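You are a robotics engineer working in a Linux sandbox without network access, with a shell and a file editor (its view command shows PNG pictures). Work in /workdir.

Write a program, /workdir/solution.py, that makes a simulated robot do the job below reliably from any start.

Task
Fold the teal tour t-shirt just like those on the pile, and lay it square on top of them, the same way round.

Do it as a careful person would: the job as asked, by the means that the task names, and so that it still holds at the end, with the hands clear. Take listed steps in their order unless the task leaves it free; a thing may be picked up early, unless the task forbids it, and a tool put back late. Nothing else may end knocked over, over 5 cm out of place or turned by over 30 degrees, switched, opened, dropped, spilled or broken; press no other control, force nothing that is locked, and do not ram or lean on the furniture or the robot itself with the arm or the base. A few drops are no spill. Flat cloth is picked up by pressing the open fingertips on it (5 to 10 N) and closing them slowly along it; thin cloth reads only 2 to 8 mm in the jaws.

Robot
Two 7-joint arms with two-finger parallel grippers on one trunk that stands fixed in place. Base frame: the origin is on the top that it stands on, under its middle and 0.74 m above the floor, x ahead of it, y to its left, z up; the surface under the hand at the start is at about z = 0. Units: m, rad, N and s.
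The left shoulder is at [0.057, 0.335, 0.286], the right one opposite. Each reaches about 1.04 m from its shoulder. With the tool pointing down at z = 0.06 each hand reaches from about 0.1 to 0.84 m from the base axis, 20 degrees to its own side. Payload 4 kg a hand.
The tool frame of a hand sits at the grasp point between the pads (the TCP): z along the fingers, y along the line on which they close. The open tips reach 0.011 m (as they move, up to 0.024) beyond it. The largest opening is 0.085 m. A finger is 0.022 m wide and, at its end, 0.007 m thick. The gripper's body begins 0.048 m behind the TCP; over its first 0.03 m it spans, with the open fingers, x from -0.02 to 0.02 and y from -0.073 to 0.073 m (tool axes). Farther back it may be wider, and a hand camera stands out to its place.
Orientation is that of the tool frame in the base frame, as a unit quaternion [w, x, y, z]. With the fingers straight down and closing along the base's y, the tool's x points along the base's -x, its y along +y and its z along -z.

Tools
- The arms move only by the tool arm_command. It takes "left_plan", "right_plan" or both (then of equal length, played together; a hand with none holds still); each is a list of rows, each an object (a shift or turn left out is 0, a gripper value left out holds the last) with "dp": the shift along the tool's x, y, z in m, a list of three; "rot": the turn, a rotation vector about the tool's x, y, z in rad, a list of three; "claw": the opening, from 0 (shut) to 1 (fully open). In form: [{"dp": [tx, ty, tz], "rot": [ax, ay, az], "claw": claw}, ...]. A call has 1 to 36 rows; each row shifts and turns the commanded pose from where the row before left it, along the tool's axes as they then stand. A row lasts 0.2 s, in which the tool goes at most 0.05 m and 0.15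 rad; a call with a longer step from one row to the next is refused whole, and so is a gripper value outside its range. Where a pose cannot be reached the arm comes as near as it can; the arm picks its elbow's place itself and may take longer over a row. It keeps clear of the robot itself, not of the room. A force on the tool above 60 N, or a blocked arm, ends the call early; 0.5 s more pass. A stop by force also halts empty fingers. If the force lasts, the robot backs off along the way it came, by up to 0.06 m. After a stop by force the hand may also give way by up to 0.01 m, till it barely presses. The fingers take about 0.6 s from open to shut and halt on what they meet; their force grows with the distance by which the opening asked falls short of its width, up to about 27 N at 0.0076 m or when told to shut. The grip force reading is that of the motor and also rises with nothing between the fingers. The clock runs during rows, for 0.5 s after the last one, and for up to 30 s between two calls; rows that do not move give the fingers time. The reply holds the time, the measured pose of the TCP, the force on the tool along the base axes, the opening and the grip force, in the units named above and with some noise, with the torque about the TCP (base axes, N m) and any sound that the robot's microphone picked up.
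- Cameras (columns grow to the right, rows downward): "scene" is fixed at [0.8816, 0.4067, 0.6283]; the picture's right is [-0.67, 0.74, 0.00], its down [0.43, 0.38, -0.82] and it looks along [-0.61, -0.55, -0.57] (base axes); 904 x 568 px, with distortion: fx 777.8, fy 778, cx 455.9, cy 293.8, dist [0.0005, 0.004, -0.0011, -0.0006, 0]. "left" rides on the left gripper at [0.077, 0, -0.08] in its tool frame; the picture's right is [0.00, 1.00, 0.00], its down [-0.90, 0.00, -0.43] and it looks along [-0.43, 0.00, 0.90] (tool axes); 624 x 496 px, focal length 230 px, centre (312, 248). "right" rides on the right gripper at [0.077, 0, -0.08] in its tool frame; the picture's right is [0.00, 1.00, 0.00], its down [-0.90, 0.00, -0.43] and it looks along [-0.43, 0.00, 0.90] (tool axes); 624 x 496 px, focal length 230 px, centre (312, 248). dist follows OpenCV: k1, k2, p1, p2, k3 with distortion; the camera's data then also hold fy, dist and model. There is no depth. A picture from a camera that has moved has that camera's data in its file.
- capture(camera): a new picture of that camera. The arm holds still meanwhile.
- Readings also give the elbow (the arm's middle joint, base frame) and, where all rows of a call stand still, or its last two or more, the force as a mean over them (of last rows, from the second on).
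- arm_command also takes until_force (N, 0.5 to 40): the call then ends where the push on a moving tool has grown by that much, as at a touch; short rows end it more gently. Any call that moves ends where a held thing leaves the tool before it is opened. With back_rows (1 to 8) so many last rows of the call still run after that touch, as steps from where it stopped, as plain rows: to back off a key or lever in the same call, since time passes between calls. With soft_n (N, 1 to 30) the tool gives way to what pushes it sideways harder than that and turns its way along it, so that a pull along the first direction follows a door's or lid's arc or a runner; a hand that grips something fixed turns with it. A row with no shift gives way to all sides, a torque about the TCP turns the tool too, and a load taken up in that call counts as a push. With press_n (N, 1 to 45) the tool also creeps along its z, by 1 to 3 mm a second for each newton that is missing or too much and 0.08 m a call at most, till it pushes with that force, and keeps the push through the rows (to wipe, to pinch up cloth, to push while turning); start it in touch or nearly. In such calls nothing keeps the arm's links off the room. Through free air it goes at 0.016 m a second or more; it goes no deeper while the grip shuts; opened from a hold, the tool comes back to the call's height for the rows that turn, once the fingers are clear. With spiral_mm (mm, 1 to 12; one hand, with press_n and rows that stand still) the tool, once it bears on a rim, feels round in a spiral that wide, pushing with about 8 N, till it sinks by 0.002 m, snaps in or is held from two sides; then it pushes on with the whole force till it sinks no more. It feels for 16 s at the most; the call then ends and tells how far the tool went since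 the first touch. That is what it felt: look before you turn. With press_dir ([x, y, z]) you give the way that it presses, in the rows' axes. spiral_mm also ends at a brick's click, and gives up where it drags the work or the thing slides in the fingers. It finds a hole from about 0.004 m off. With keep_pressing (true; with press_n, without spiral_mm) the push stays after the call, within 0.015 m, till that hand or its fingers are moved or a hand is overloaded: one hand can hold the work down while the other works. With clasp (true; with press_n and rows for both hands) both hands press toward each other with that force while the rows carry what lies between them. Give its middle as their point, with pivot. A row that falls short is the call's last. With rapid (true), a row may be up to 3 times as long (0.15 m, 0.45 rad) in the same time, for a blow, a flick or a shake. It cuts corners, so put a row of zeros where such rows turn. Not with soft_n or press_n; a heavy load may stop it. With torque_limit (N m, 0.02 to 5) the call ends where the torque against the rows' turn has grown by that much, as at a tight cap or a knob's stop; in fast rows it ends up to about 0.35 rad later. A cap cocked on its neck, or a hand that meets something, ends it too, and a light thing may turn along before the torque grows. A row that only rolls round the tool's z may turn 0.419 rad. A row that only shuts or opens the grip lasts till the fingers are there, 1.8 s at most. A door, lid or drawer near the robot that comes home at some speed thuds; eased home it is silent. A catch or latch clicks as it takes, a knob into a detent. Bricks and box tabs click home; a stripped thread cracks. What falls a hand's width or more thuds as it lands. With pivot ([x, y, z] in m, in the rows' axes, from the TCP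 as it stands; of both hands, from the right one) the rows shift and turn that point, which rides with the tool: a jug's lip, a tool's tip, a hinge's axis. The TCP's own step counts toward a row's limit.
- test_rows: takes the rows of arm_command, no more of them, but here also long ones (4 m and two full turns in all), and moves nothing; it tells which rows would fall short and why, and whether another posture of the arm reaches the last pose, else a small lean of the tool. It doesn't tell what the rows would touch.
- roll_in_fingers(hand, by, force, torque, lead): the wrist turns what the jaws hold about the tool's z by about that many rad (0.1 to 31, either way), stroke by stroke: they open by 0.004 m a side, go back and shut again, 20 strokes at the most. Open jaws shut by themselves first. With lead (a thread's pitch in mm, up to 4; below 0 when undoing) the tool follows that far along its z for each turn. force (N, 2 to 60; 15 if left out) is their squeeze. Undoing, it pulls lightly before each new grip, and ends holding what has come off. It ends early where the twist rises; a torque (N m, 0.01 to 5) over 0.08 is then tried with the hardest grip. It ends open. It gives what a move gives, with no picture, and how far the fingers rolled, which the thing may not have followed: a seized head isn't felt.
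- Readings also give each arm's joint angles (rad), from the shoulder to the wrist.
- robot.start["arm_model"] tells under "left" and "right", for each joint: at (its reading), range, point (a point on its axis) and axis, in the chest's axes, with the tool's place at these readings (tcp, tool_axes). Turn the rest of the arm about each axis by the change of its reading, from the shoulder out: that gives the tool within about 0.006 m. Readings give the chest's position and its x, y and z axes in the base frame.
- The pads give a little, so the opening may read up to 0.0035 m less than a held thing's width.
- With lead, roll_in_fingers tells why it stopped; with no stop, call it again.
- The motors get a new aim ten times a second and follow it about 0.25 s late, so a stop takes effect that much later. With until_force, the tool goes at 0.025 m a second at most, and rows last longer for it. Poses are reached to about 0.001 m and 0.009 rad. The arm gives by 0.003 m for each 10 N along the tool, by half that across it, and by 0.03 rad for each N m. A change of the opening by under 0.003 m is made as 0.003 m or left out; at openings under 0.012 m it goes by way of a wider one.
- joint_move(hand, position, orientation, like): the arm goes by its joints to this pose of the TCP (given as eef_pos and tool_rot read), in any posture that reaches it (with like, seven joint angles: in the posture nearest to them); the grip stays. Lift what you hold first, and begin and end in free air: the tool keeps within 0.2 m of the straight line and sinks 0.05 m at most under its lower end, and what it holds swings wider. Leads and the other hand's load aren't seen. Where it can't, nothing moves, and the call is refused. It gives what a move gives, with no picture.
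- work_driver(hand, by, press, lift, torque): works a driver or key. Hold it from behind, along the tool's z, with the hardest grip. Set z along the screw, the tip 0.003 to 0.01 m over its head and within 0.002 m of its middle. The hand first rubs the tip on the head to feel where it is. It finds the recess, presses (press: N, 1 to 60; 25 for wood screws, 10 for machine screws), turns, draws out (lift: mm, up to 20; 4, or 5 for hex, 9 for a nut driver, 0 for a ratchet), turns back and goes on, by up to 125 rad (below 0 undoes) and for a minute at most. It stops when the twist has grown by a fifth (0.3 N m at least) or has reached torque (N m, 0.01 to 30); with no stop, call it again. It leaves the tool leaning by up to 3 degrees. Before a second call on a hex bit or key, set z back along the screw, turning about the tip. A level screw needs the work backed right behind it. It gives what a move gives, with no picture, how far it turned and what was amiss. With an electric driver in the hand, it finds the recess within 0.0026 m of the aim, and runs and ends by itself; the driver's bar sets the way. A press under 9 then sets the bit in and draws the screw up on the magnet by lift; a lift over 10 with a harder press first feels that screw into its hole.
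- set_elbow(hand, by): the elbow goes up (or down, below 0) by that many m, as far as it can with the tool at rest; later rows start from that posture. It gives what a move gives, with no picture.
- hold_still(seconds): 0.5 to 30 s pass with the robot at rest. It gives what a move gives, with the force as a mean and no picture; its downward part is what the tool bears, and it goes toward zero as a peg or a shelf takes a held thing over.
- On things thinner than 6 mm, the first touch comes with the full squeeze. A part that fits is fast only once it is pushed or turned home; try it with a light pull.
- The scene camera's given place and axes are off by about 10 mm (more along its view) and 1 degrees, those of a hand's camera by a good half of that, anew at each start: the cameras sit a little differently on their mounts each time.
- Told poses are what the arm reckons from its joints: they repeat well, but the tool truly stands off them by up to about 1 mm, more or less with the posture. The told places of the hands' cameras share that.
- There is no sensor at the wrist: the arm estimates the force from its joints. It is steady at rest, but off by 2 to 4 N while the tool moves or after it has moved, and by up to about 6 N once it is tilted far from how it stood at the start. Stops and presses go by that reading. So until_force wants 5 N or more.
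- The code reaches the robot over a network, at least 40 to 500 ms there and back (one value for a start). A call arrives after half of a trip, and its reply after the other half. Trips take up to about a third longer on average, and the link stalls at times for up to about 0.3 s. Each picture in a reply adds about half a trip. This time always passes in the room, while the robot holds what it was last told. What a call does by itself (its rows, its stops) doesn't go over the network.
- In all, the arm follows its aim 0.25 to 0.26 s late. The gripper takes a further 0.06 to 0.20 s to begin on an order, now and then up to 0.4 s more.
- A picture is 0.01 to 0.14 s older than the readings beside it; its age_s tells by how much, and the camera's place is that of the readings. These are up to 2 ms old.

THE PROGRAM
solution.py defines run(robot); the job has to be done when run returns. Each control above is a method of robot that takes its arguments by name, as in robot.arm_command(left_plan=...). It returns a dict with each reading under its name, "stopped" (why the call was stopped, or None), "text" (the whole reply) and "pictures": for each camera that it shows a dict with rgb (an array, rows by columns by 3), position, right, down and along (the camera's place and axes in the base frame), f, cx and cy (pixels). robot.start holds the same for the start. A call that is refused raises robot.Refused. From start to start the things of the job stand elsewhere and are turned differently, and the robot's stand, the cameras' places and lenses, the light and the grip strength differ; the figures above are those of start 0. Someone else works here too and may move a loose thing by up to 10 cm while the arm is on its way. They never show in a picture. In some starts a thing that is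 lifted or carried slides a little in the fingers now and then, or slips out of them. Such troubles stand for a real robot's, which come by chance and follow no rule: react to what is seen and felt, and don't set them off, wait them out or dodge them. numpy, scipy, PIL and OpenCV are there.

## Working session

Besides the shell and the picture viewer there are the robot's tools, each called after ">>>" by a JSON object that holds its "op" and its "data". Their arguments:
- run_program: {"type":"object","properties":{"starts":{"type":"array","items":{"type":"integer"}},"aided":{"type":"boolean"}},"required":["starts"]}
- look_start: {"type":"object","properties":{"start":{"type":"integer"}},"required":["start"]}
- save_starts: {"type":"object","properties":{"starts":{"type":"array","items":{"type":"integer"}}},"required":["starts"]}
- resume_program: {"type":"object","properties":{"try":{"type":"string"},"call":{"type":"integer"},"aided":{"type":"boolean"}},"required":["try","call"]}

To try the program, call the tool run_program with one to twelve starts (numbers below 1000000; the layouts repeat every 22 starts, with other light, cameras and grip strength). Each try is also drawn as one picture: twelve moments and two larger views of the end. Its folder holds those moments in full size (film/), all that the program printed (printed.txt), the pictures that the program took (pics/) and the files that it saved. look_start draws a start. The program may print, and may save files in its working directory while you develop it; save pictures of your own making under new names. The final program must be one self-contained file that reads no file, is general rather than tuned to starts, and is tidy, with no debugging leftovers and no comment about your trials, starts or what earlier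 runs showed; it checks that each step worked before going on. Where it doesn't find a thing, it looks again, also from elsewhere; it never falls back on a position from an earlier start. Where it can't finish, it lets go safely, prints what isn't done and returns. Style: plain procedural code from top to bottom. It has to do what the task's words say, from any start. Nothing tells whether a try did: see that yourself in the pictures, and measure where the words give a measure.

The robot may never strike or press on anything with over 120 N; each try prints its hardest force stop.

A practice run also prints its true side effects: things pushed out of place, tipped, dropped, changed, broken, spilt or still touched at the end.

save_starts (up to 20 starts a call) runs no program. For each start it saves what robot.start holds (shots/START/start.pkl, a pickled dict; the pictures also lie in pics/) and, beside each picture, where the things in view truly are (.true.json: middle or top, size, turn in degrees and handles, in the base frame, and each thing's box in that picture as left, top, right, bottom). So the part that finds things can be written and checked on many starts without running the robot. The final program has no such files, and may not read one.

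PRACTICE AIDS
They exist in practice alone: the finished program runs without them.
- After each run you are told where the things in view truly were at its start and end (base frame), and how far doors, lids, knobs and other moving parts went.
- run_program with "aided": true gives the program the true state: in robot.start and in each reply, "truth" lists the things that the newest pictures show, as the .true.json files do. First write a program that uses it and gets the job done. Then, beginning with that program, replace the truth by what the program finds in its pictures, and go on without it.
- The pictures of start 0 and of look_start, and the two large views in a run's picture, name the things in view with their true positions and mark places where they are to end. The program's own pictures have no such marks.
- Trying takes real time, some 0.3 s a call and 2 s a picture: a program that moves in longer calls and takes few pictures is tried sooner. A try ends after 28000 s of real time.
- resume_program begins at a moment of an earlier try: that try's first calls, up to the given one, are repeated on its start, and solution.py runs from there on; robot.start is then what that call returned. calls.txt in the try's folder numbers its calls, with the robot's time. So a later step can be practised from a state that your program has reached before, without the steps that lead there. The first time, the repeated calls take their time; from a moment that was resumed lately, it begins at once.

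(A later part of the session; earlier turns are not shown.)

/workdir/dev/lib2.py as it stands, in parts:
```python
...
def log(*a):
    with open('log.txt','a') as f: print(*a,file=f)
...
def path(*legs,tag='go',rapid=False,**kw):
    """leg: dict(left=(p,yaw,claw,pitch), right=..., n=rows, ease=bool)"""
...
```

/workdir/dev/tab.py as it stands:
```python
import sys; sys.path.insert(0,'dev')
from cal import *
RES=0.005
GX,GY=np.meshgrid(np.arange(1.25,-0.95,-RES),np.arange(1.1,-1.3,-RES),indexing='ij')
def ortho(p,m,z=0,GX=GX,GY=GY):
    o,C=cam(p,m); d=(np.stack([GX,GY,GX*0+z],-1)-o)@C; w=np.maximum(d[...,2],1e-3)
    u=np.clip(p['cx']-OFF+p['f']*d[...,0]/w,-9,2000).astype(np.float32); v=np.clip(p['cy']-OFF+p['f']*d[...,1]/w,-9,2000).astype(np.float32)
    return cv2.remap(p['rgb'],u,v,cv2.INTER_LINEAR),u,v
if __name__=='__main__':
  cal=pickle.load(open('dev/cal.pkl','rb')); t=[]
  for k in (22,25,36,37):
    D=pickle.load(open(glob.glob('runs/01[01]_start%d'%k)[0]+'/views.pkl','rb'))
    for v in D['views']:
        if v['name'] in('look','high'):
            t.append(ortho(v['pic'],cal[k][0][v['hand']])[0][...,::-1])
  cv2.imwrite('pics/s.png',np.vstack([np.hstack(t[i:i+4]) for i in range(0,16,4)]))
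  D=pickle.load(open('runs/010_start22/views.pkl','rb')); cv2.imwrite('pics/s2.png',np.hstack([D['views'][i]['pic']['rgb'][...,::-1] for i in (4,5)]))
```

View /workdir/pics/s.png

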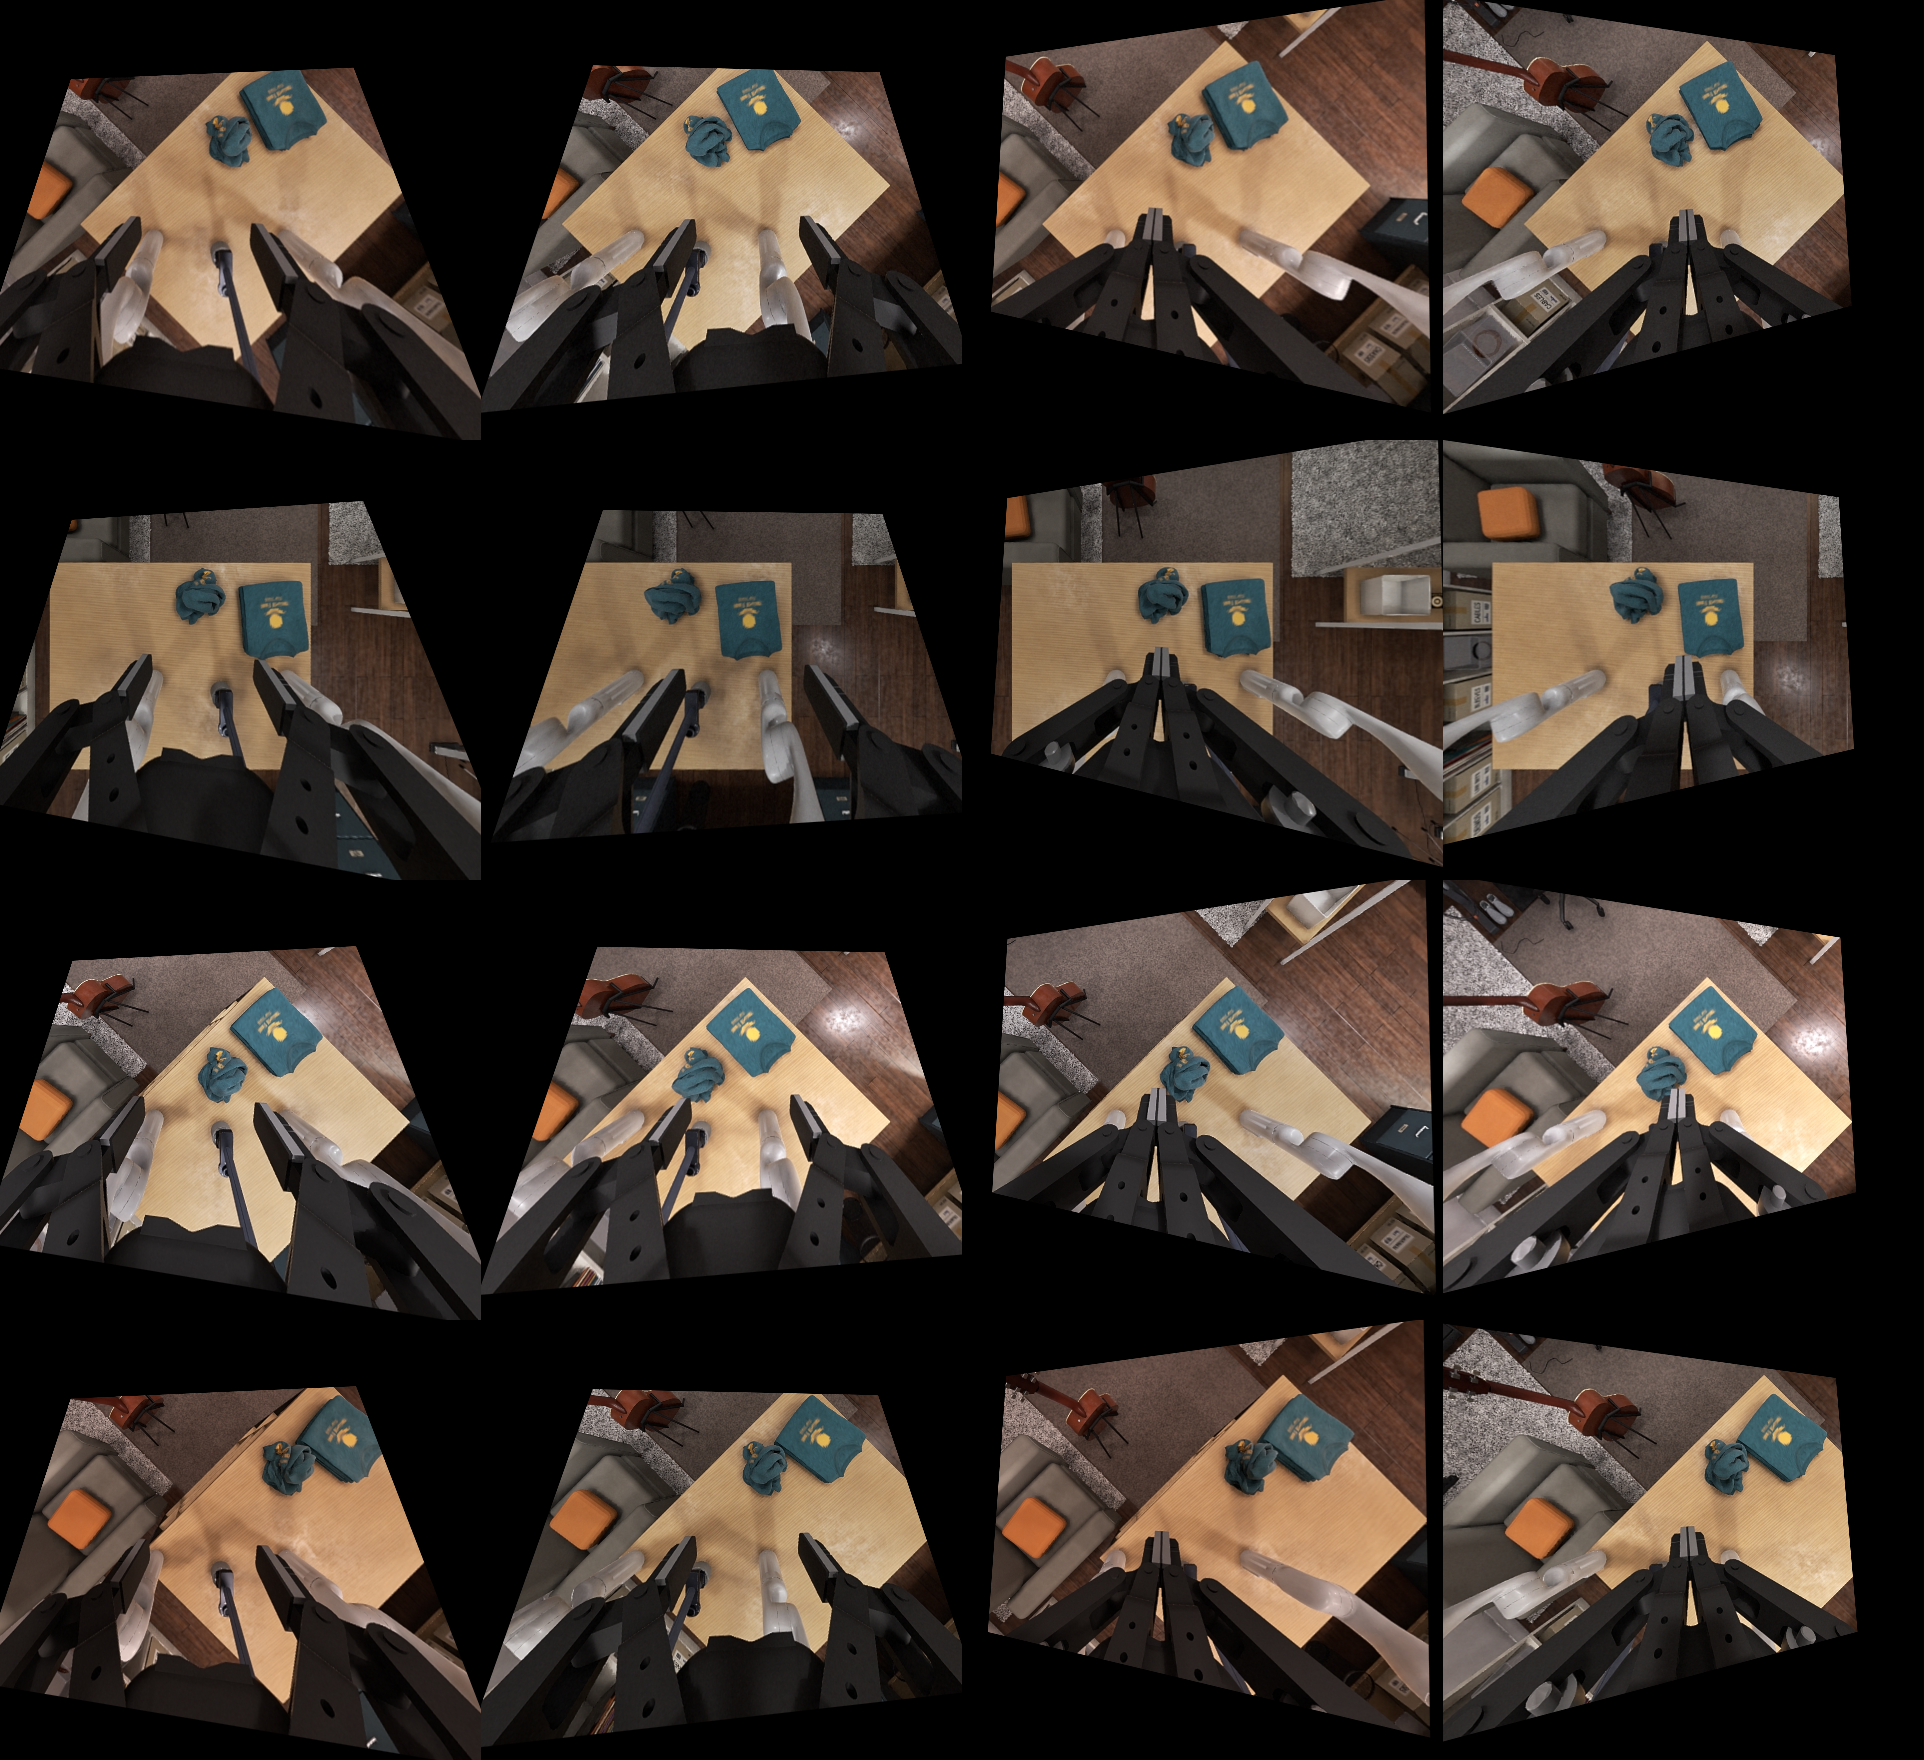

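View /workdir/pics/s2.png

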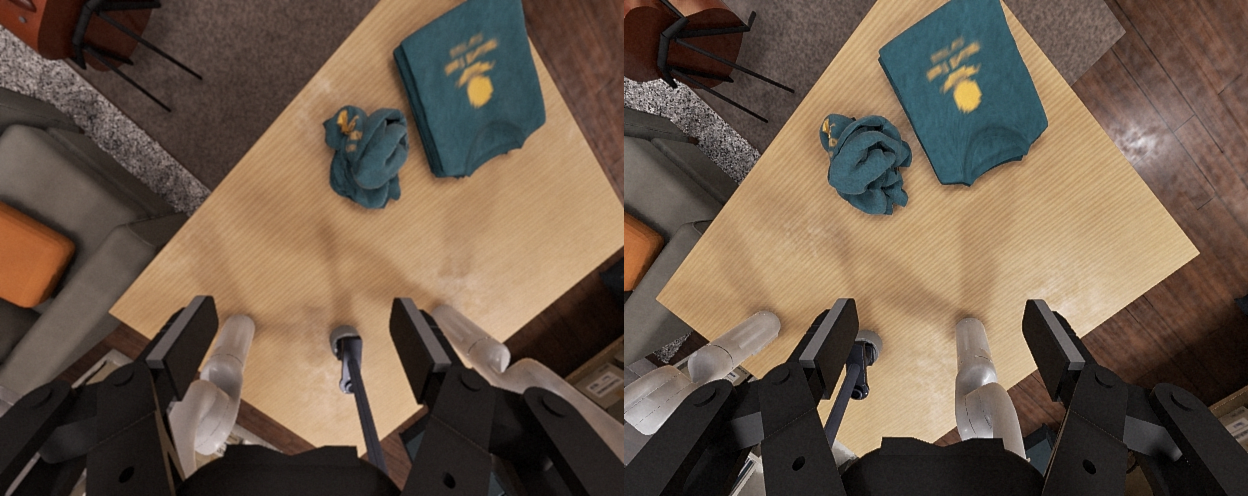

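```bash
cd /workdir; cat > dev/tab2.py <<'E'
import sys; sys.path.insert(0,'dev')
from tab import *
def teal(im):
    f=cv2.GaussianBlur(im,(0,0),0.8).astype(float); return (f[...,1]+f[...,2])/2>f[...,0]*1.15+4
def find_table(ims):
    near=(abs(GX-0.22)<0.1)&(abs(GY+0.1)<0.3); W=0
    for im in ims:
        f=cv2.GaussianBlur(im,(0,0),0.8).astype(float)+1; l=np.log(f); c=np.stack([l[...,0]-l[...,1],l[...,1]-l[...,2],l[...,1]],-1)
        ref=np.median(c[near&(f[...,0]>1.2*f[...,2])&(f[...,0]>70)],0); d=c-ref
        W=W+((abs(d[...,0])<0.12)&(abs(d[...,1])<0.2)&(d[...,2]>-0.45)|teal(im))
    W=cv2.GaussianBlur(W.astype(np.float32),(0,0),1); gx,gy=np.gradient(W); k=np.hypot(gx,gy)>0.05
    P=np.c_[GX[k],GY[k]]; G=np.c_[gx[k],gy[k]]; best=(0,)
    for a in np.radians(np.arange(0,90,0.5)):
        N=np.array([[np.cos(a+i*np.pi/2),np.sin(a+i*np.pi/2)] for i in range(4)])
        v=[np.histogram(P@n,260,(0.1,1.4),weights=G@n)[0] for n in N]; s=sum(q.max() for q in v)
        if s>best[0]: best=(s,N,np.array([0.1025+0.005*q.argmax() for q in v]))
    return best[1:],W
OUT=np.array([[-0.186,0.078],[-0.152,0.143],[0.186,0.143],[0.186,-0.143],[-0.152,-0.143],[-0.186,-0.078],[-0.166,0]])
def find_pile(ims):
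    m=sum(teal(im).astype(np.float32) for im in ims)/len(ims)
    y=sum(((im[...,0]>1.9*im[...,2].astype(float))&(im[...,0]>110)).astype(np.float32) for im in ims)
    return m
if __name__=='__main__':
  cal=pickle.load(open('dev/cal.pkl','rb')); t=[]; W={}
  for k in range(22,44):
    D=pickle.load(open(glob.glob('runs/01[01]_start%d'%k)[0]+'/views.pkl','rb'))
    ims=[ortho(v['pic'],cal[k][1][v['hand']])[0] for v in D['views'] if v['name'] in('look','high')]
    (N,d),w=find_table(ims); p=[x for x in D['truth'] if 'folded' in x['name'] and x['centre'][2]>0.04][0]
    print(k-22,np.degrees(np.arctan2(N[0,1],N[0,0])).round(1),d.round(3),(d[:2]+d[2:]).round(3)); W[k-22]=dict(N=N,d=d,pile=p,heap=[x for x in D['truth'] if 'teal' in x['name']][0])
  print(p)
  pickle.dump(W,open('dev/world.pkl','wb'))
E
python dev/tab2.py
```

```text
0 45.0 [0.592 0.397 0.448 0.908] [1.04  1.305]
1 45.0 [0.592 0.397 0.448 0.908] [1.04  1.305]
2 45.0 [0.448 0.558 0.602 0.763] [1.05 1.32]
3 0.0 [0.643 0.858 0.392 0.452] [1.035 1.31 ]
4 45.0 [0.638 0.352 0.388 0.952] [1.025 1.305]
5 45.0 [0.338 0.352 0.702 0.952] [1.04  1.305]
6 0.0 [0.692 0.803 0.342 0.503] [1.035 1.305]
7 45.0 [0.542 0.352 0.492 0.952] [1.035 1.305]
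8 45.0 [0.448 0.558 0.592 0.748] [1.04  1.305]
9 0.0 [0.643 0.858 0.392 0.452] [1.035 1.31 ]
10 45.0 [0.592 0.492 0.448 0.808] [1.04 1.3 ]
11 45.0 [0.688 0.702 0.338 0.602] [1.025 1.305]
12 0.0 [0.692 0.803 0.348 0.503] [1.04  1.305]
13 45.0 [0.492 0.508 0.542 0.808] [1.035 1.315]
14 45.0 [0.388 0.602 0.638 0.702] [1.025 1.305]
15 45.0 [0.338 0.252 0.692 1.052] [1.03  1.305]
16 45.0 [0.542 0.457 0.492 0.858] [1.035 1.315]
17 45.0 [0.448 0.352 0.592 0.952] [1.04  1.305]
18 45.0 [0.592 0.397 0.448 0.908] [1.04  1.305]
19 0.0 [0.692 0.803 0.342 0.503] [1.035 1.305]
20 45.0 [0.448 0.252 0.592 1.052] [1.04  1.305]
21 0.0 [0.793 0.402 0.242 0.903] [1.035 1.305]
{'name': 'folded tour t-shirt', 'centre': [0.536, -0.707, 0.049], 'size': [0.286, 0.372, 0.02], 'yaw': 94.0, 'tilt': 0, 'foot_top_z': [0.039, 0.059]}
```

```bash
cd /workdir; cat > dev/fit.py <<'E'
import numpy as np,pickle,cv2
W=pickle.load(open('dev/world.pkl','rb'))
B=np.array([[0.06,0.33],[0.06,-0.33]])
def free(w,P):
    t=(w['d']-P@w['N'].T).min(-1)
    a=np.radians(w['pile']['yaw']); q=abs((P-w['pile']['centre'][:2]+np.array([0.005,0.003]))@np.array([[np.cos(a),-np.sin(a)],[np.sin(a),np.cos(a)]]))-[0.148,0.19]
    p=np.linalg.norm(np.maximum(q,0),axis=-1)+np.minimum(q.max(-1),0)
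    return t,p
def reach(i,P):
    d=P-B[i]; r=np.linalg.norm(d,axis=-1); m=np.minimum(r-0.19,0.92-r)
    for o,c in ((np.zeros(2),0.11),(B[1-i],0.14)):
        s=np.clip(((o-B[i])*d).sum(-1)/r**2,0,1); m=np.minimum(m,np.linalg.norm(B[i]+s[...,None]*d-o,axis=-1)-c)
    return m
def two(P,Q): return np.maximum(np.minimum(reach(0,P),reach(1,Q))-1*(P[...,1]<Q[...,1]-0.1),np.minimum(reach(0,Q),reach(1,P))-1*(Q[...,1]<P[...,1]-0.1))
half=np.array([[0.077,0],[0.206,0.066],[0.22,0.17],[0.23,0.286],[0.233,0.38],[0.233,0.47],[0.233,0.57],[0.233,0.665],[0.12,0.665],[0,0.665]])
T=np.r_[half,half[::-1]*[-1,1]]
SL=np.array([[0.077,0],[0.206,0.066],[0.361,0.189],[0.268,0.305],[0.23,0.286],[0.233,0.665]]); SL=np.r_[SL,SL[::-1]*[-1,1]]
X,Y,A=[v.ravel() for v in np.meshgrid(np.arange(-0.6,0.7,0.015),np.arange(-0.6,0.6,0.015),np.radians(np.arange(0,360,5)))]
def put(q,k=slice(None)):
    q=np.array(q,float)-[0,0.35]; c,s=np.cos(A[k])[:,None],np.sin(A[k])[:,None]
    return np.stack([X[k,None]+c*q[:,0]-s*q[:,1],Y[k,None]+s*q[:,0]+c*q[:,1]],-1)
ok=np.ones(len(X),bool)
for o in (B[0],B[1],np.zeros(2)):
    dx,dy=o[0]-X,o[1]-Y; u=np.cos(A)*dx+np.sin(A)*dy; v=-np.sin(A)*dx+np.cos(A)*dy+0.35
    ok&=(abs(u)>0.233+0.05)|(v>0.665+0.05)|(v<np.maximum(abs(u)-0.077,0)*0.5-0.05)
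k=np.where(ok)[0]
m=np.ones(len(k))
for s in (1,-1):
    P=put([[s*0.215,0.65],[s*0.245,0.24],[s*0.07,0.65],[s*0.04,0.24]],k); m=np.minimum(m,np.minimum(two(P[:,0],P[:,1]),two(P[:,2],P[:,3])))
P=put([[0.13,0.65],[-0.13,0.65],[0.13,0.06],[-0.13,0.06]],k); m=np.minimum(m,np.maximum(two(P[:,0],P[:,1]),two(P[:,2],P[:,3])))
k=k[m>0]; tiles=[]
for i,w in W.items():
    im=np.zeros((330,330,3),np.uint8); px=lambda P:np.int32(np.stack([(1.0-P[...,1])/0.0066,(1.2-P[...,0])/0.0066],-1))
    gx,gy=np.meshgrid(1.2-np.arange(330)*0.0066,1.0-np.arange(330)*0.0066,indexing='ij'); t,p=free(w,np.stack([gx,gy],-1)); im[t>0]=(90,150,190); im[p<0]=(90,80,30)
    for o in (B[0],B[1],np.zeros(2)): cv2.circle(im,tuple(map(int,px(o))),7,(255,255,255),-1)
    out=[]
    for kk,col in ((k[X[k]>0],(0,0,255)),(k[X[k]<0],(255,0,0))):
        t,p=free(w,put(T,kk)); sc=np.minimum(t,p).min(1); j=kk[sc.argmax()]; out.append('%.3f (%.2f %.2f %d)'%(sc.max(),X[j],Y[j],np.degrees(A[j])))
        cv2.polylines(im,[px(put(SL,[j])[0])],True,col,1)
    print(i,*out); cv2.putText(im,'%d %s %s'%(i,out[0][:6],out[1][:6]),(3,16),0,0.6,(0,255,255),1); tiles.append(im)
tiles+=[im*0]*2; cv2.imwrite('pics/s.png',np.vstack([np.hstack(tiles[i:i+6]) for i in range(0,24,6)]))
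E
python dev/fit.py
```

```text
0 0.011 (0.59 -0.16 35) -0.124 (-0.27 -0.10 20)
1 0.022 (0.38 0.08 215) -0.124 (-0.27 -0.10 20)
2 0.017 (0.44 -0.16 225) 0.031 (-0.27 -0.10 20)
3 0.064 (0.35 0.42 180) -0.155 (-0.31 -0.07 0)
4 0.064 (0.38 -0.06 325) -0.177 (-0.36 0.06 315)
5 -0.003 (0.51 -0.36 220) -0.016 (-0.33 -0.25 45)
6 0.084 (0.38 0.23 0) -0.205 (-0.31 -0.07 0)
7 0.020 (0.38 0.03 225) -0.092 (-0.31 -0.18 40)
8 -0.002 (0.45 -0.16 225) 0.028 (-0.36 0.06 315)
9 0.064 (0.35 0.42 180) -0.155 (-0.31 -0.07 0)
10 0.017 (0.51 -0.15 225) -0.079 (-0.27 0.11 160)
11 0.001 (0.50 0.12 220) -0.031 (-0.33 0.26 135)
12 0.083 (0.38 0.30 5) -0.200 (-0.31 -0.07 0)
13 0.005 (0.53 -0.16 225) -0.022 (-0.36 0.06 315)
14 -0.037 (0.44 -0.16 225) 0.073 (-0.36 0.06 315)
15 -0.003 (0.56 -0.46 220) -0.116 (-0.33 -0.25 45)
16 0.023 (0.53 -0.21 225) -0.072 (-0.36 0.06 315)
17 0.012 (0.54 -0.28 45) -0.037 (-0.33 -0.22 45)
18 0.021 (0.38 -0.04 320) -0.124 (-0.27 -0.10 20)
19 0.083 (0.38 0.29 5) -0.205 (-0.31 -0.07 0)
20 0.016 (0.41 -0.13 220) -0.116 (-0.33 -0.25 45)
21 0.128 (0.41 -0.12 185) -0.305 (-0.31 -0.07 0)
```

View /workdir/pics/s.png

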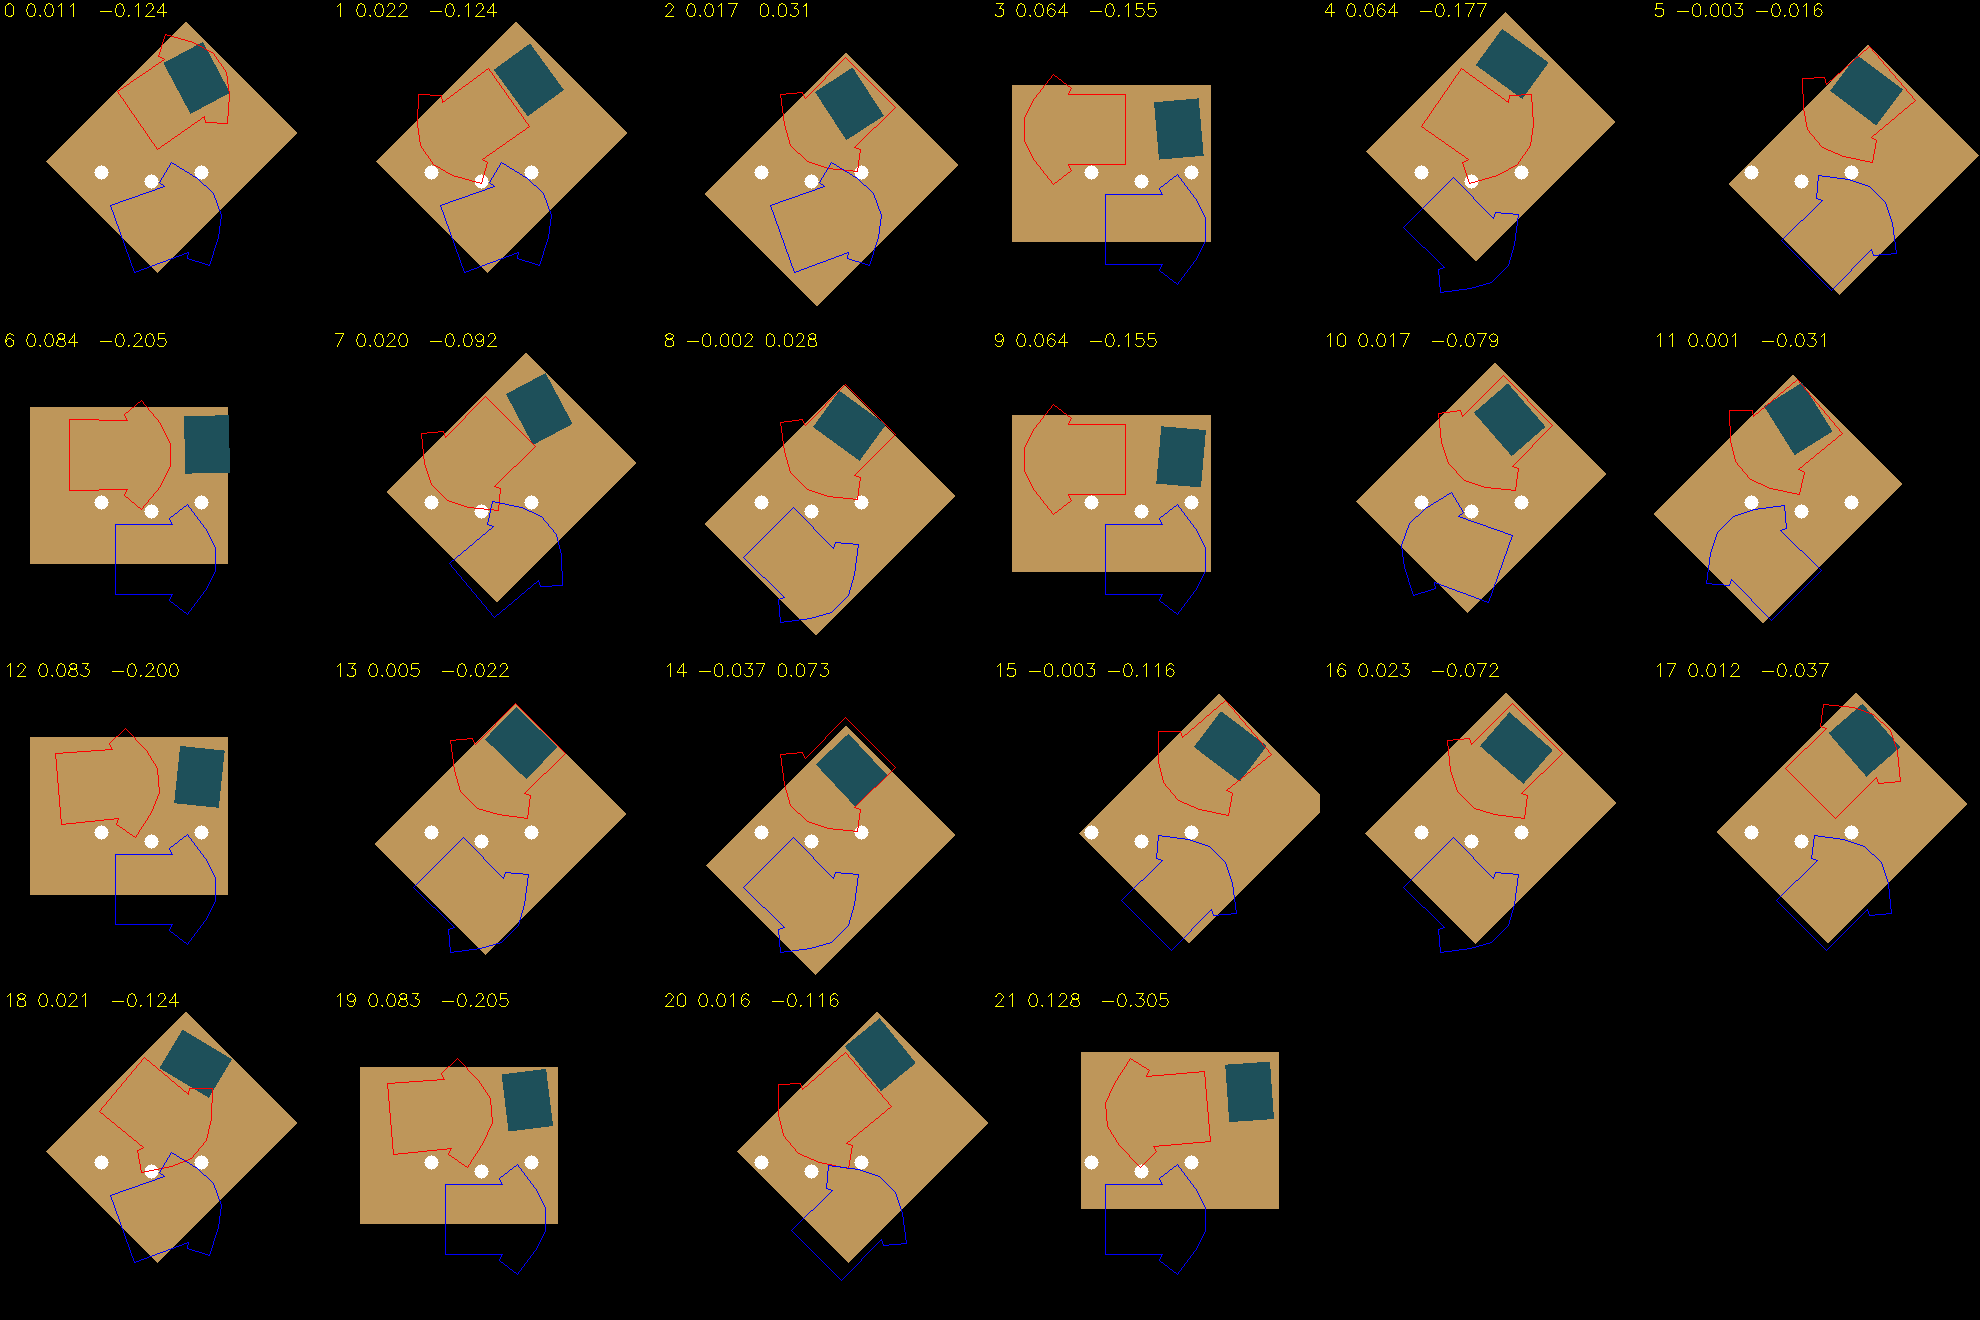

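```bash
cd /workdir; sed -i 's/^T=np.r_\[half,half\[::-1\]\*\[-1,1\]\]/T=np.r_[half,half[::-1]*[-1,1],[[x,y] for x in (-0.12,0,0.12) for y in (0.1,0.25,0.4,0.55)]]/' dev/fit.py; python dev/fit.py
```

```text
0 0.008 (0.39 0.11 220) -0.124 (-0.27 -0.10 20)
1 0.022 (0.38 0.08 215) -0.124 (-0.27 -0.10 20)
2 -0.075 (0.48 -0.12 215) 0.031 (-0.27 -0.10 20)
3 0.064 (0.35 0.42 180) -0.155 (-0.31 -0.07 0)
4 0.064 (0.38 -0.06 325) -0.177 (-0.36 0.06 315)
5 -0.074 (0.53 -0.33 225) -0.016 (-0.33 -0.25 45)
6 0.084 (0.38 0.23 0) -0.205 (-0.31 -0.07 0)
7 0.020 (0.38 0.03 225) -0.092 (-0.31 -0.18 40)
8 -0.074 (0.47 -0.18 239) 0.028 (-0.36 0.06 315)
9 0.064 (0.35 0.42 180) -0.155 (-0.31 -0.07 0)
10 -0.036 (0.41 0.03 315) -0.079 (-0.27 0.11 160)
11 -0.074 (0.45 0.06 215) -0.031 (-0.33 0.26 135)
12 0.083 (0.38 0.30 5) -0.200 (-0.31 -0.07 0)
13 -0.045 (0.38 -0.06 315) -0.022 (-0.36 0.06 315)
14 -0.076 (0.42 -0.15 210) 0.073 (-0.36 0.06 315)
15 -0.049 (0.36 -0.36 155) -0.116 (-0.33 -0.25 45)
16 -0.030 (0.38 -0.03 315) -0.072 (-0.36 0.06 315)
17 -0.029 (0.41 -0.06 225) -0.037 (-0.33 -0.22 45)
18 0.021 (0.38 -0.04 320) -0.124 (-0.27 -0.10 20)
19 0.083 (0.38 0.29 5) -0.205 (-0.31 -0.07 0)
20 0.016 (0.41 -0.13 220) -0.116 (-0.33 -0.25 45)
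21 0.128 (0.41 -0.12 185) -0.305 (-0.31 -0.07 0)
```

View /workdir/pics/s.png

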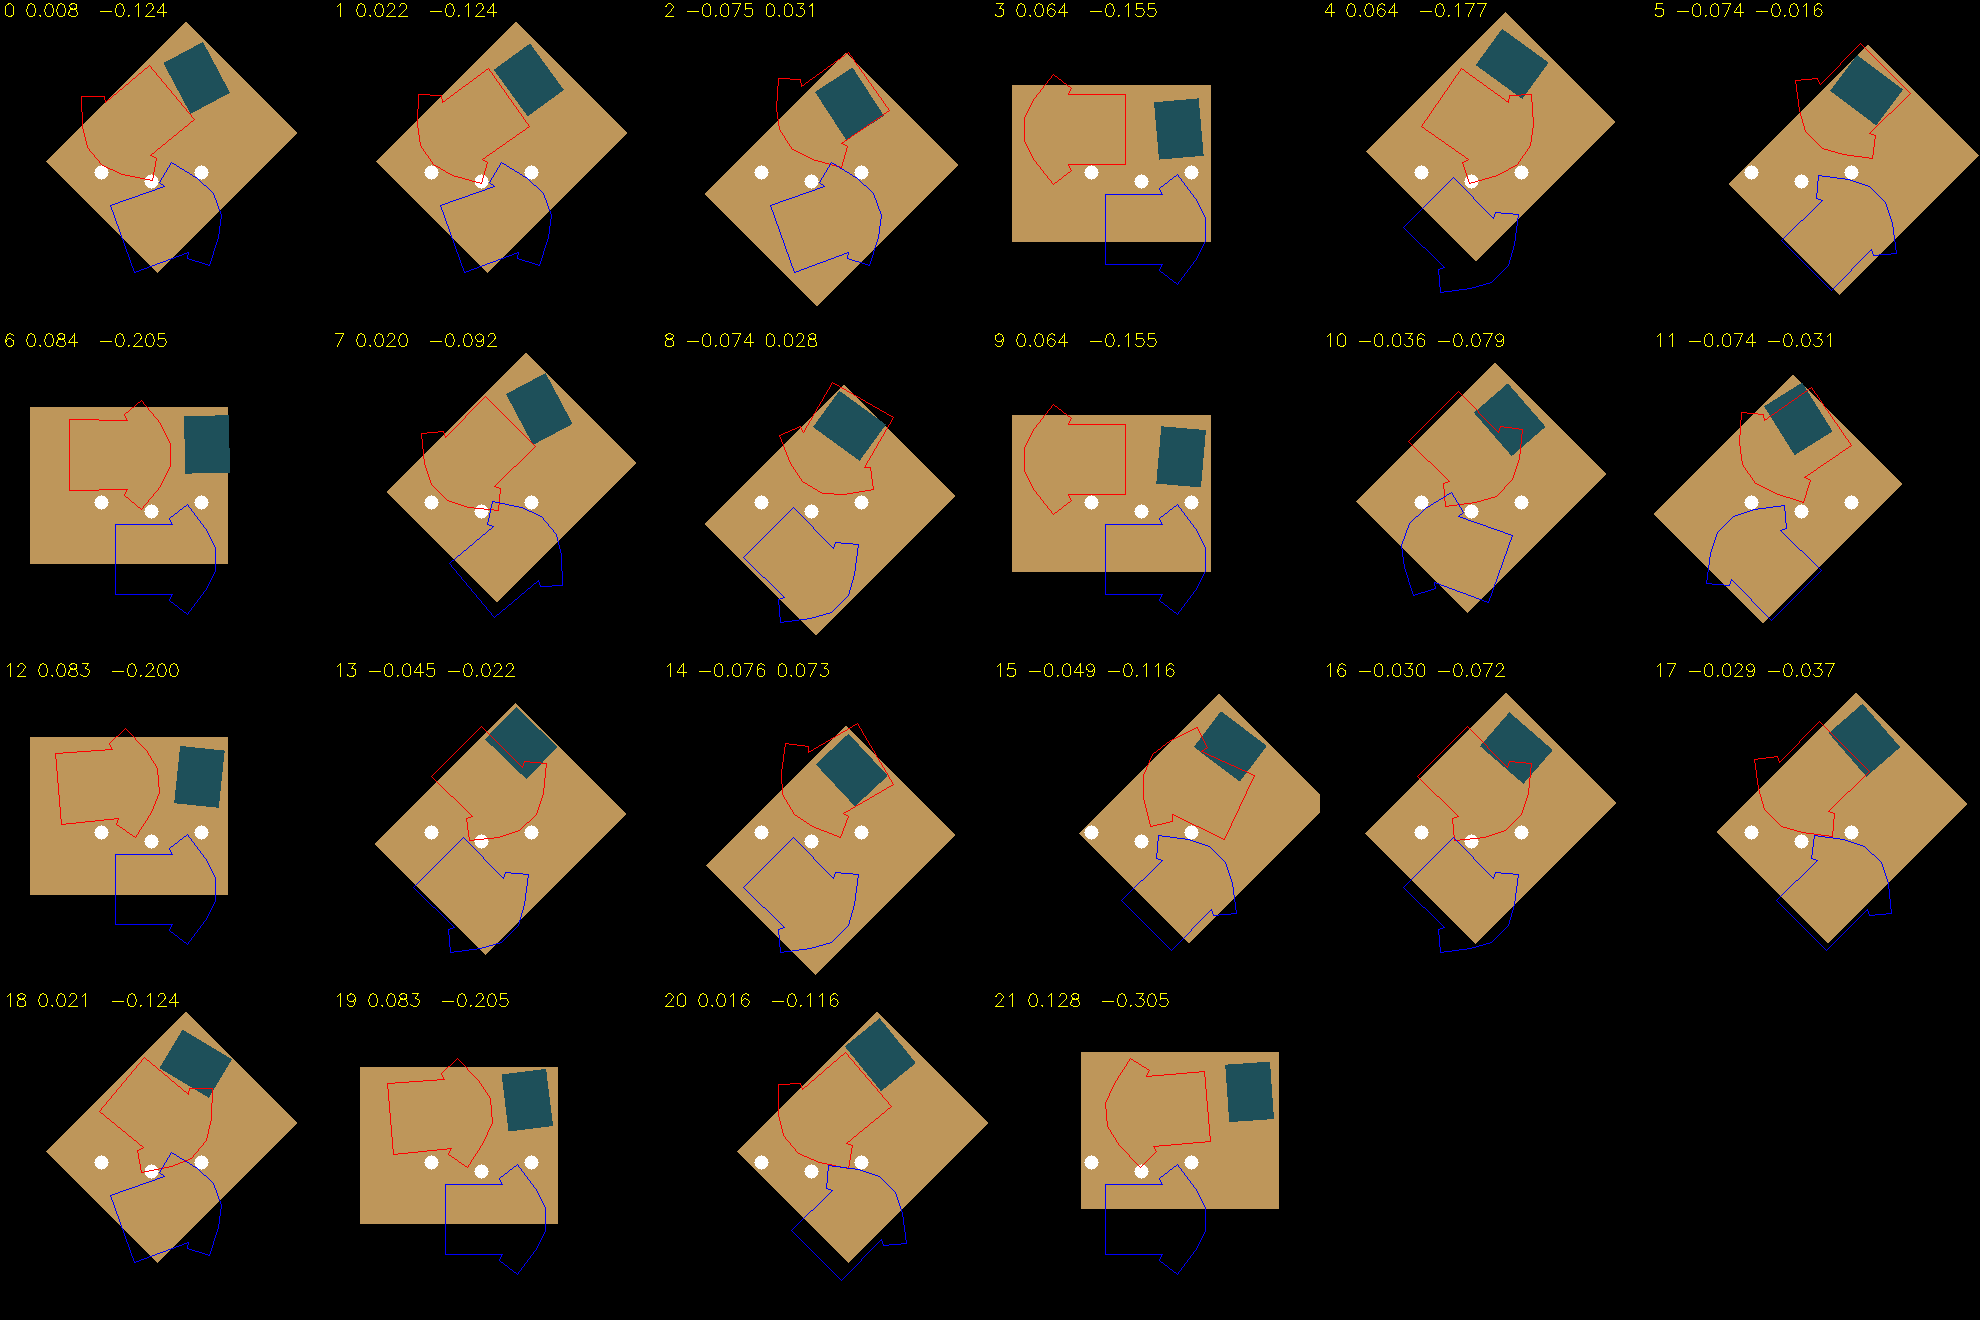

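```bash
cd /workdir; for k in $(seq 22 43); do f=$(ls -d runs/01[01]_start$k)/log.txt; echo $k $(grep ' Q' $f | sed -n '1p' | cut -c7-) '->' $(grep ' Q' $f | sed -n '3p'| cut -c7-); done; tail -12 runs/007_start263/log.txt | cut -c1-260
```

```text
22 [-0.35, 0.49, -0.89, 1.51, 0.39, 1.32, 2.56] [-0.13, 0.28, -0.7, 1.51, 0.18, 1.42, 2.56] -> [0.9, 0.17, 0.62, 0.92, -0.14, 1.89, -0.34] [0.67, 0.06, 0.51, 1.03, -0.04, 1.86, -0.17]
23 [-0.13, 0.21, -0.62, 1.51, 0.12, 1.46, 2.66] [0.0, 0.32, -0.64, 1.44, 0.19, 1.44, 2.5] -> [0.96, 0.17, 0.7, 0.92, -0.16, 1.89, -0.34] [0.52, 0.07, 0.35, 1.02, -0.03, 1.86, -0.18]
24 [-0.06, 0.23, -0.56, 1.5, 0.12, 1.45, 2.64] [0.1, 0.35, -0.53, 1.5, 0.18, 1.33, 2.49] -> [1.04, 0.18, 0.82, 0.92, -0.19, 1.9, -0.32] [0.5, 0.07, 0.34, 1.01, -0.04, 1.86, -0.18]
25 [-0.17, 0.12, -0.52, 1.55, 0.06, 1.49, 2.8] [-0.05, 0.34, -0.68, 1.55, 0.22, 1.33, 2.48] -> [0.97, 0.16, 0.71, 0.93, -0.16, 1.88, -0.34] [0.39, 0.07, 0.2, 1.01, -0.02, 1.86, -0.2]
26 [-0.05, 0.36, -0.69, 1.59, 0.23, 1.28, 2.47] [-0.47, 0.55, -1.12, 1.47, 0.49, 1.43, 2.48] -> [0.96, 0.16, 0.68, 0.94, -0.14, 1.88, -0.35] [0.31, 0.07, 0.11, 1.01, -0.01, 1.86, -0.21]
27 [0.64, 0.57, -0.19, 0.85, 0.1, 1.73, 2.36] [0.51, 0.3, 1.12, 1.6, -0.27, 1.42, -2.5] -> [0.83, 0.16, 0.51, 0.91, -0.1, 1.89, -0.38] [0.0, 0.08, -0.25, 1.0, 0.03, 1.87, -0.24]
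28 [0.1, 0.27, -0.46, 1.39, 0.12, 1.51, 2.59] [-0.2, 0.34, -0.8, 1.63, 0.25, 1.28, 2.48] -> [1.17, 0.2, 1.01, 0.93, -0.23, 1.9, -0.28] [0.43, 0.07, 0.25, 1.01, -0.03, 1.86, -0.19]
29 [-0.09, 0.3, -0.69, 1.55, 0.2, 1.36, 2.53] [-0.52, 0.59, -1.18, 1.54, 0.55, 1.38, 2.44] -> [0.95, 0.16, 0.67, 0.94, -0.13, 1.87, -0.36] [0.39, 0.06, 0.2, 1.02, -0.02, 1.86, -0.2]
30 [-0.69, 0.39, -1.36, 1.69, 0.39, 1.38, 2.41] [-0.27, 0.32, -0.92, 1.49, 0.25, 1.45, 2.49] -> [0.76, 0.15, 0.41, 0.93, -0.09, 1.87, -0.39] [0.42, 0.07, 0.24, 1.01, -0.02, 1.87, -0.2]
31 [-0.25, 0.15, -0.63, 1.67, 0.09, 1.35, 2.75] [0.52, 0.23, -0.23, 1.44, 0.05, 1.47, 2.39] -> [0.89, 0.16, 0.6, 0.92, -0.13, 1.88, -0.35] [0.38, 0.07, 0.18, 1.02, -0.02, 1.86, -0.2]
32 [0.43, -0.05, -0.04, 1.67, -0.0, 1.52, 2.68] [0.27, 0.43, -0.44, 1.45, 0.18, 1.3, 2.42] -> [1.15, 0.18, 0.97, 0.95, -0.21, 1.88, -0.29] [0.46, 0.07, 0.3, 1.02, -0.04, 1.86, -0.18]
33 [0.27, 0.18, 0.83, 1.53, -0.13, 1.48, -2.58] [0.92, 0.49, 0.02, 1.31, -0.01, 1.34, 2.24] -> [0.07, 0.19, -0.57, 0.9, 0.14, 1.88, -0.56] [0.71, 0.06, 0.57, 1.03, -0.05, 1.86, -0.17]
34 [-0.1, 0.35, -0.74, 1.57, 0.24, 1.32, 2.47] [-0.49, 0.55, -1.18, 1.4, 0.5, 1.52, 2.48] -> [0.93, 0.17, 0.65, 0.92, -0.14, 1.89, -0.35] [0.45, 0.07, 0.27, 1.01, -0.03, 1.87, -0.19]
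35 [-0.16, 0.24, -0.68, 1.58, 0.16, 1.37, 2.61] [-0.45, 0.53, -1.1, 1.44, 0.48, 1.45, 2.49] -> [0.92, 0.17, 0.64, 0.92, -0.14, 1.89, -0.35] [0.32, 0.07, 0.12, 1.01, -0.01, 1.86, -0.21]
36 [-0.52, 0.44, -1.31, 1.56, 0.42, 1.47, 2.34] [-0.01, 0.35, -0.67, 1.48, 0.22, 1.39, 2.47] -> [0.69, 0.15, 0.32, 0.92, -0.06, 1.88, -0.41] [0.4, 0.06, 0.22, 1.02, -0.02, 1.86, -0.2]
37 [0.65, 0.68, -0.39, 0.82, 0.24, 1.68, 2.21] [0.6, 0.16, 1.12, 1.62, -0.14, 1.45, -2.61] -> [0.78, 0.15, 0.44, 0.92, -0.09, 1.88, -0.39] [-0.01, 0.08, -0.27, 1.0, 0.03, 1.86, -0.24]
38 [-0.06, 0.24, -0.58, 1.52, 0.13, 1.42, 2.62] [0.08, 0.36, -0.6, 1.45, 0.2, 1.38, 2.46] -> [0.99, 0.18, 0.75, 0.92, -0.17, 1.9, -0.33] [0.45, 0.07, 0.27, 1.0, -0.03, 1.87, -0.2]
39 [0.14, 0.42, -0.6, 1.44, 0.23, 1.36, 2.4] [0.88, 0.38, 1.45, 1.66, -0.38, 1.45, -2.53] -> [1.06, 0.18, 0.86, 0.93, -0.2, 1.89, -0.3] [0.29, 0.07, 0.09, 1.01, -0.01, 1.87, -0.21]
40 [-0.12, 0.29, -0.69, 1.57, 0.18, 1.35, 2.55] [-0.32, 0.34, -0.96, 1.59, 0.28, 1.36, 2.47] -> [0.93, 0.16, 0.66, 0.93, -0.14, 1.88, -0.35] [0.29, 0.07, 0.09, 1.02, -0.02, 1.86, -0.2]
41 [-0.06, 0.33, -0.67, 1.6, 0.21, 1.29, 2.5] [-0.49, 0.53, -1.14, 1.44, 0.48, 1.47, 2.5] -> [0.96, 0.17, 0.71, 0.92, -0.16, 1.89, -0.34] [0.3, 0.07, 0.1, 1.02, -0.01, 1.86, -0.21]
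42 [0.64, 0.55, -0.15, 0.89, 0.08, 1.71, 2.39] [0.44, 0.59, 1.12, 1.38, -0.52, 1.48, -2.5] -> [0.96, 0.18, 0.7, 0.91, -0.15, 1.9, -0.34] [0.07, 0.07, -0.17, 1.01, 0.02, 1.86, -0.23]
43 [0.72, 0.86, 0.07, 0.55, -0.05, 1.74, 2.46] [-0.44, 0.27, 0.3, 1.54, -0.08, 1.35, -2.4] -> [1.04, 0.16, 0.79, 0.94, -0.16, 1.88, -0.33] [0.0, 0.08, -0.26, 1.0, 0.04, 1.86, -0.25]
     T [[0.542, 0.092, 0.281], [0.478, 0.107, 0.473], [0.423, 0.114, 0.019], [0.508, 0.102, 0.136]] [0.481, 0.155, 0.002] 0.11 0.482
     WIDTH 0.338
lay2/14 wall 1660 t 89.8  | l [0.22, 0.098, 0.038] F[2, -2, 10] g0.0045 | r [0.22, -0.239, 0.034] F[-1, -1, 0] g0.0000
     Q [0.55, 0.6, -0.56, 2.36, 0.86, 0.41, 1.4] [0.49, 0.59, -0.03, 2.38, 0.03, 0.51, -0.77]
     T [[0.347, -0.012, 0.02], [0.197, 0.104, 0.035], [0.731, 0.118, 0.034], [0.521, 0.068, 0.01]] [0.659, 0.036, 0.008] 0.29 0.049
open/5 wall 1675 t 91.5  | l [0.221, 0.098, 0.135] F[0, -1, 1] g0.0464 | r [0.221, -0.239, 0.134] F[-1, 1, 0] g0.0464
     Q [0.21, 0.39, -0.96, 2.24, 0.48, 0.74, 1.76] [0.47, 0.28, -0.04, 2.29, 0.02, 0.91, -0.74]
     T [[0.344, -0.022, 0.002], [0.187, 0.13, 0.029], [0.731, 0.118, 0.034], [0.521, 0.067, 0.01]] [0.659, 0.036, 0.008] 0.3 0.063
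look/7 wall 1683 t 94.0  | l [0.332, 0.109, 0.364] F[1, -1, 1] g0.0851 | r [0.335, -0.263, 0.371] F[0, 0, 1] g0.0851
     Q [-0.07, 0.92, -2.14, 1.64, 0.96, 2.05, 3.06] [0.35, -0.05, 0.05, 1.7, 0.06, 1.52, -0.4]
     T [[0.344, -0.022, 0.002], [0.187, 0.13, 0.029], [0.731, 0.118, 0.034], [0.521, 0.067, 0.01]] [0.659, 0.036, 0.008] 0.3 0.063
     ERR 0.206 
```

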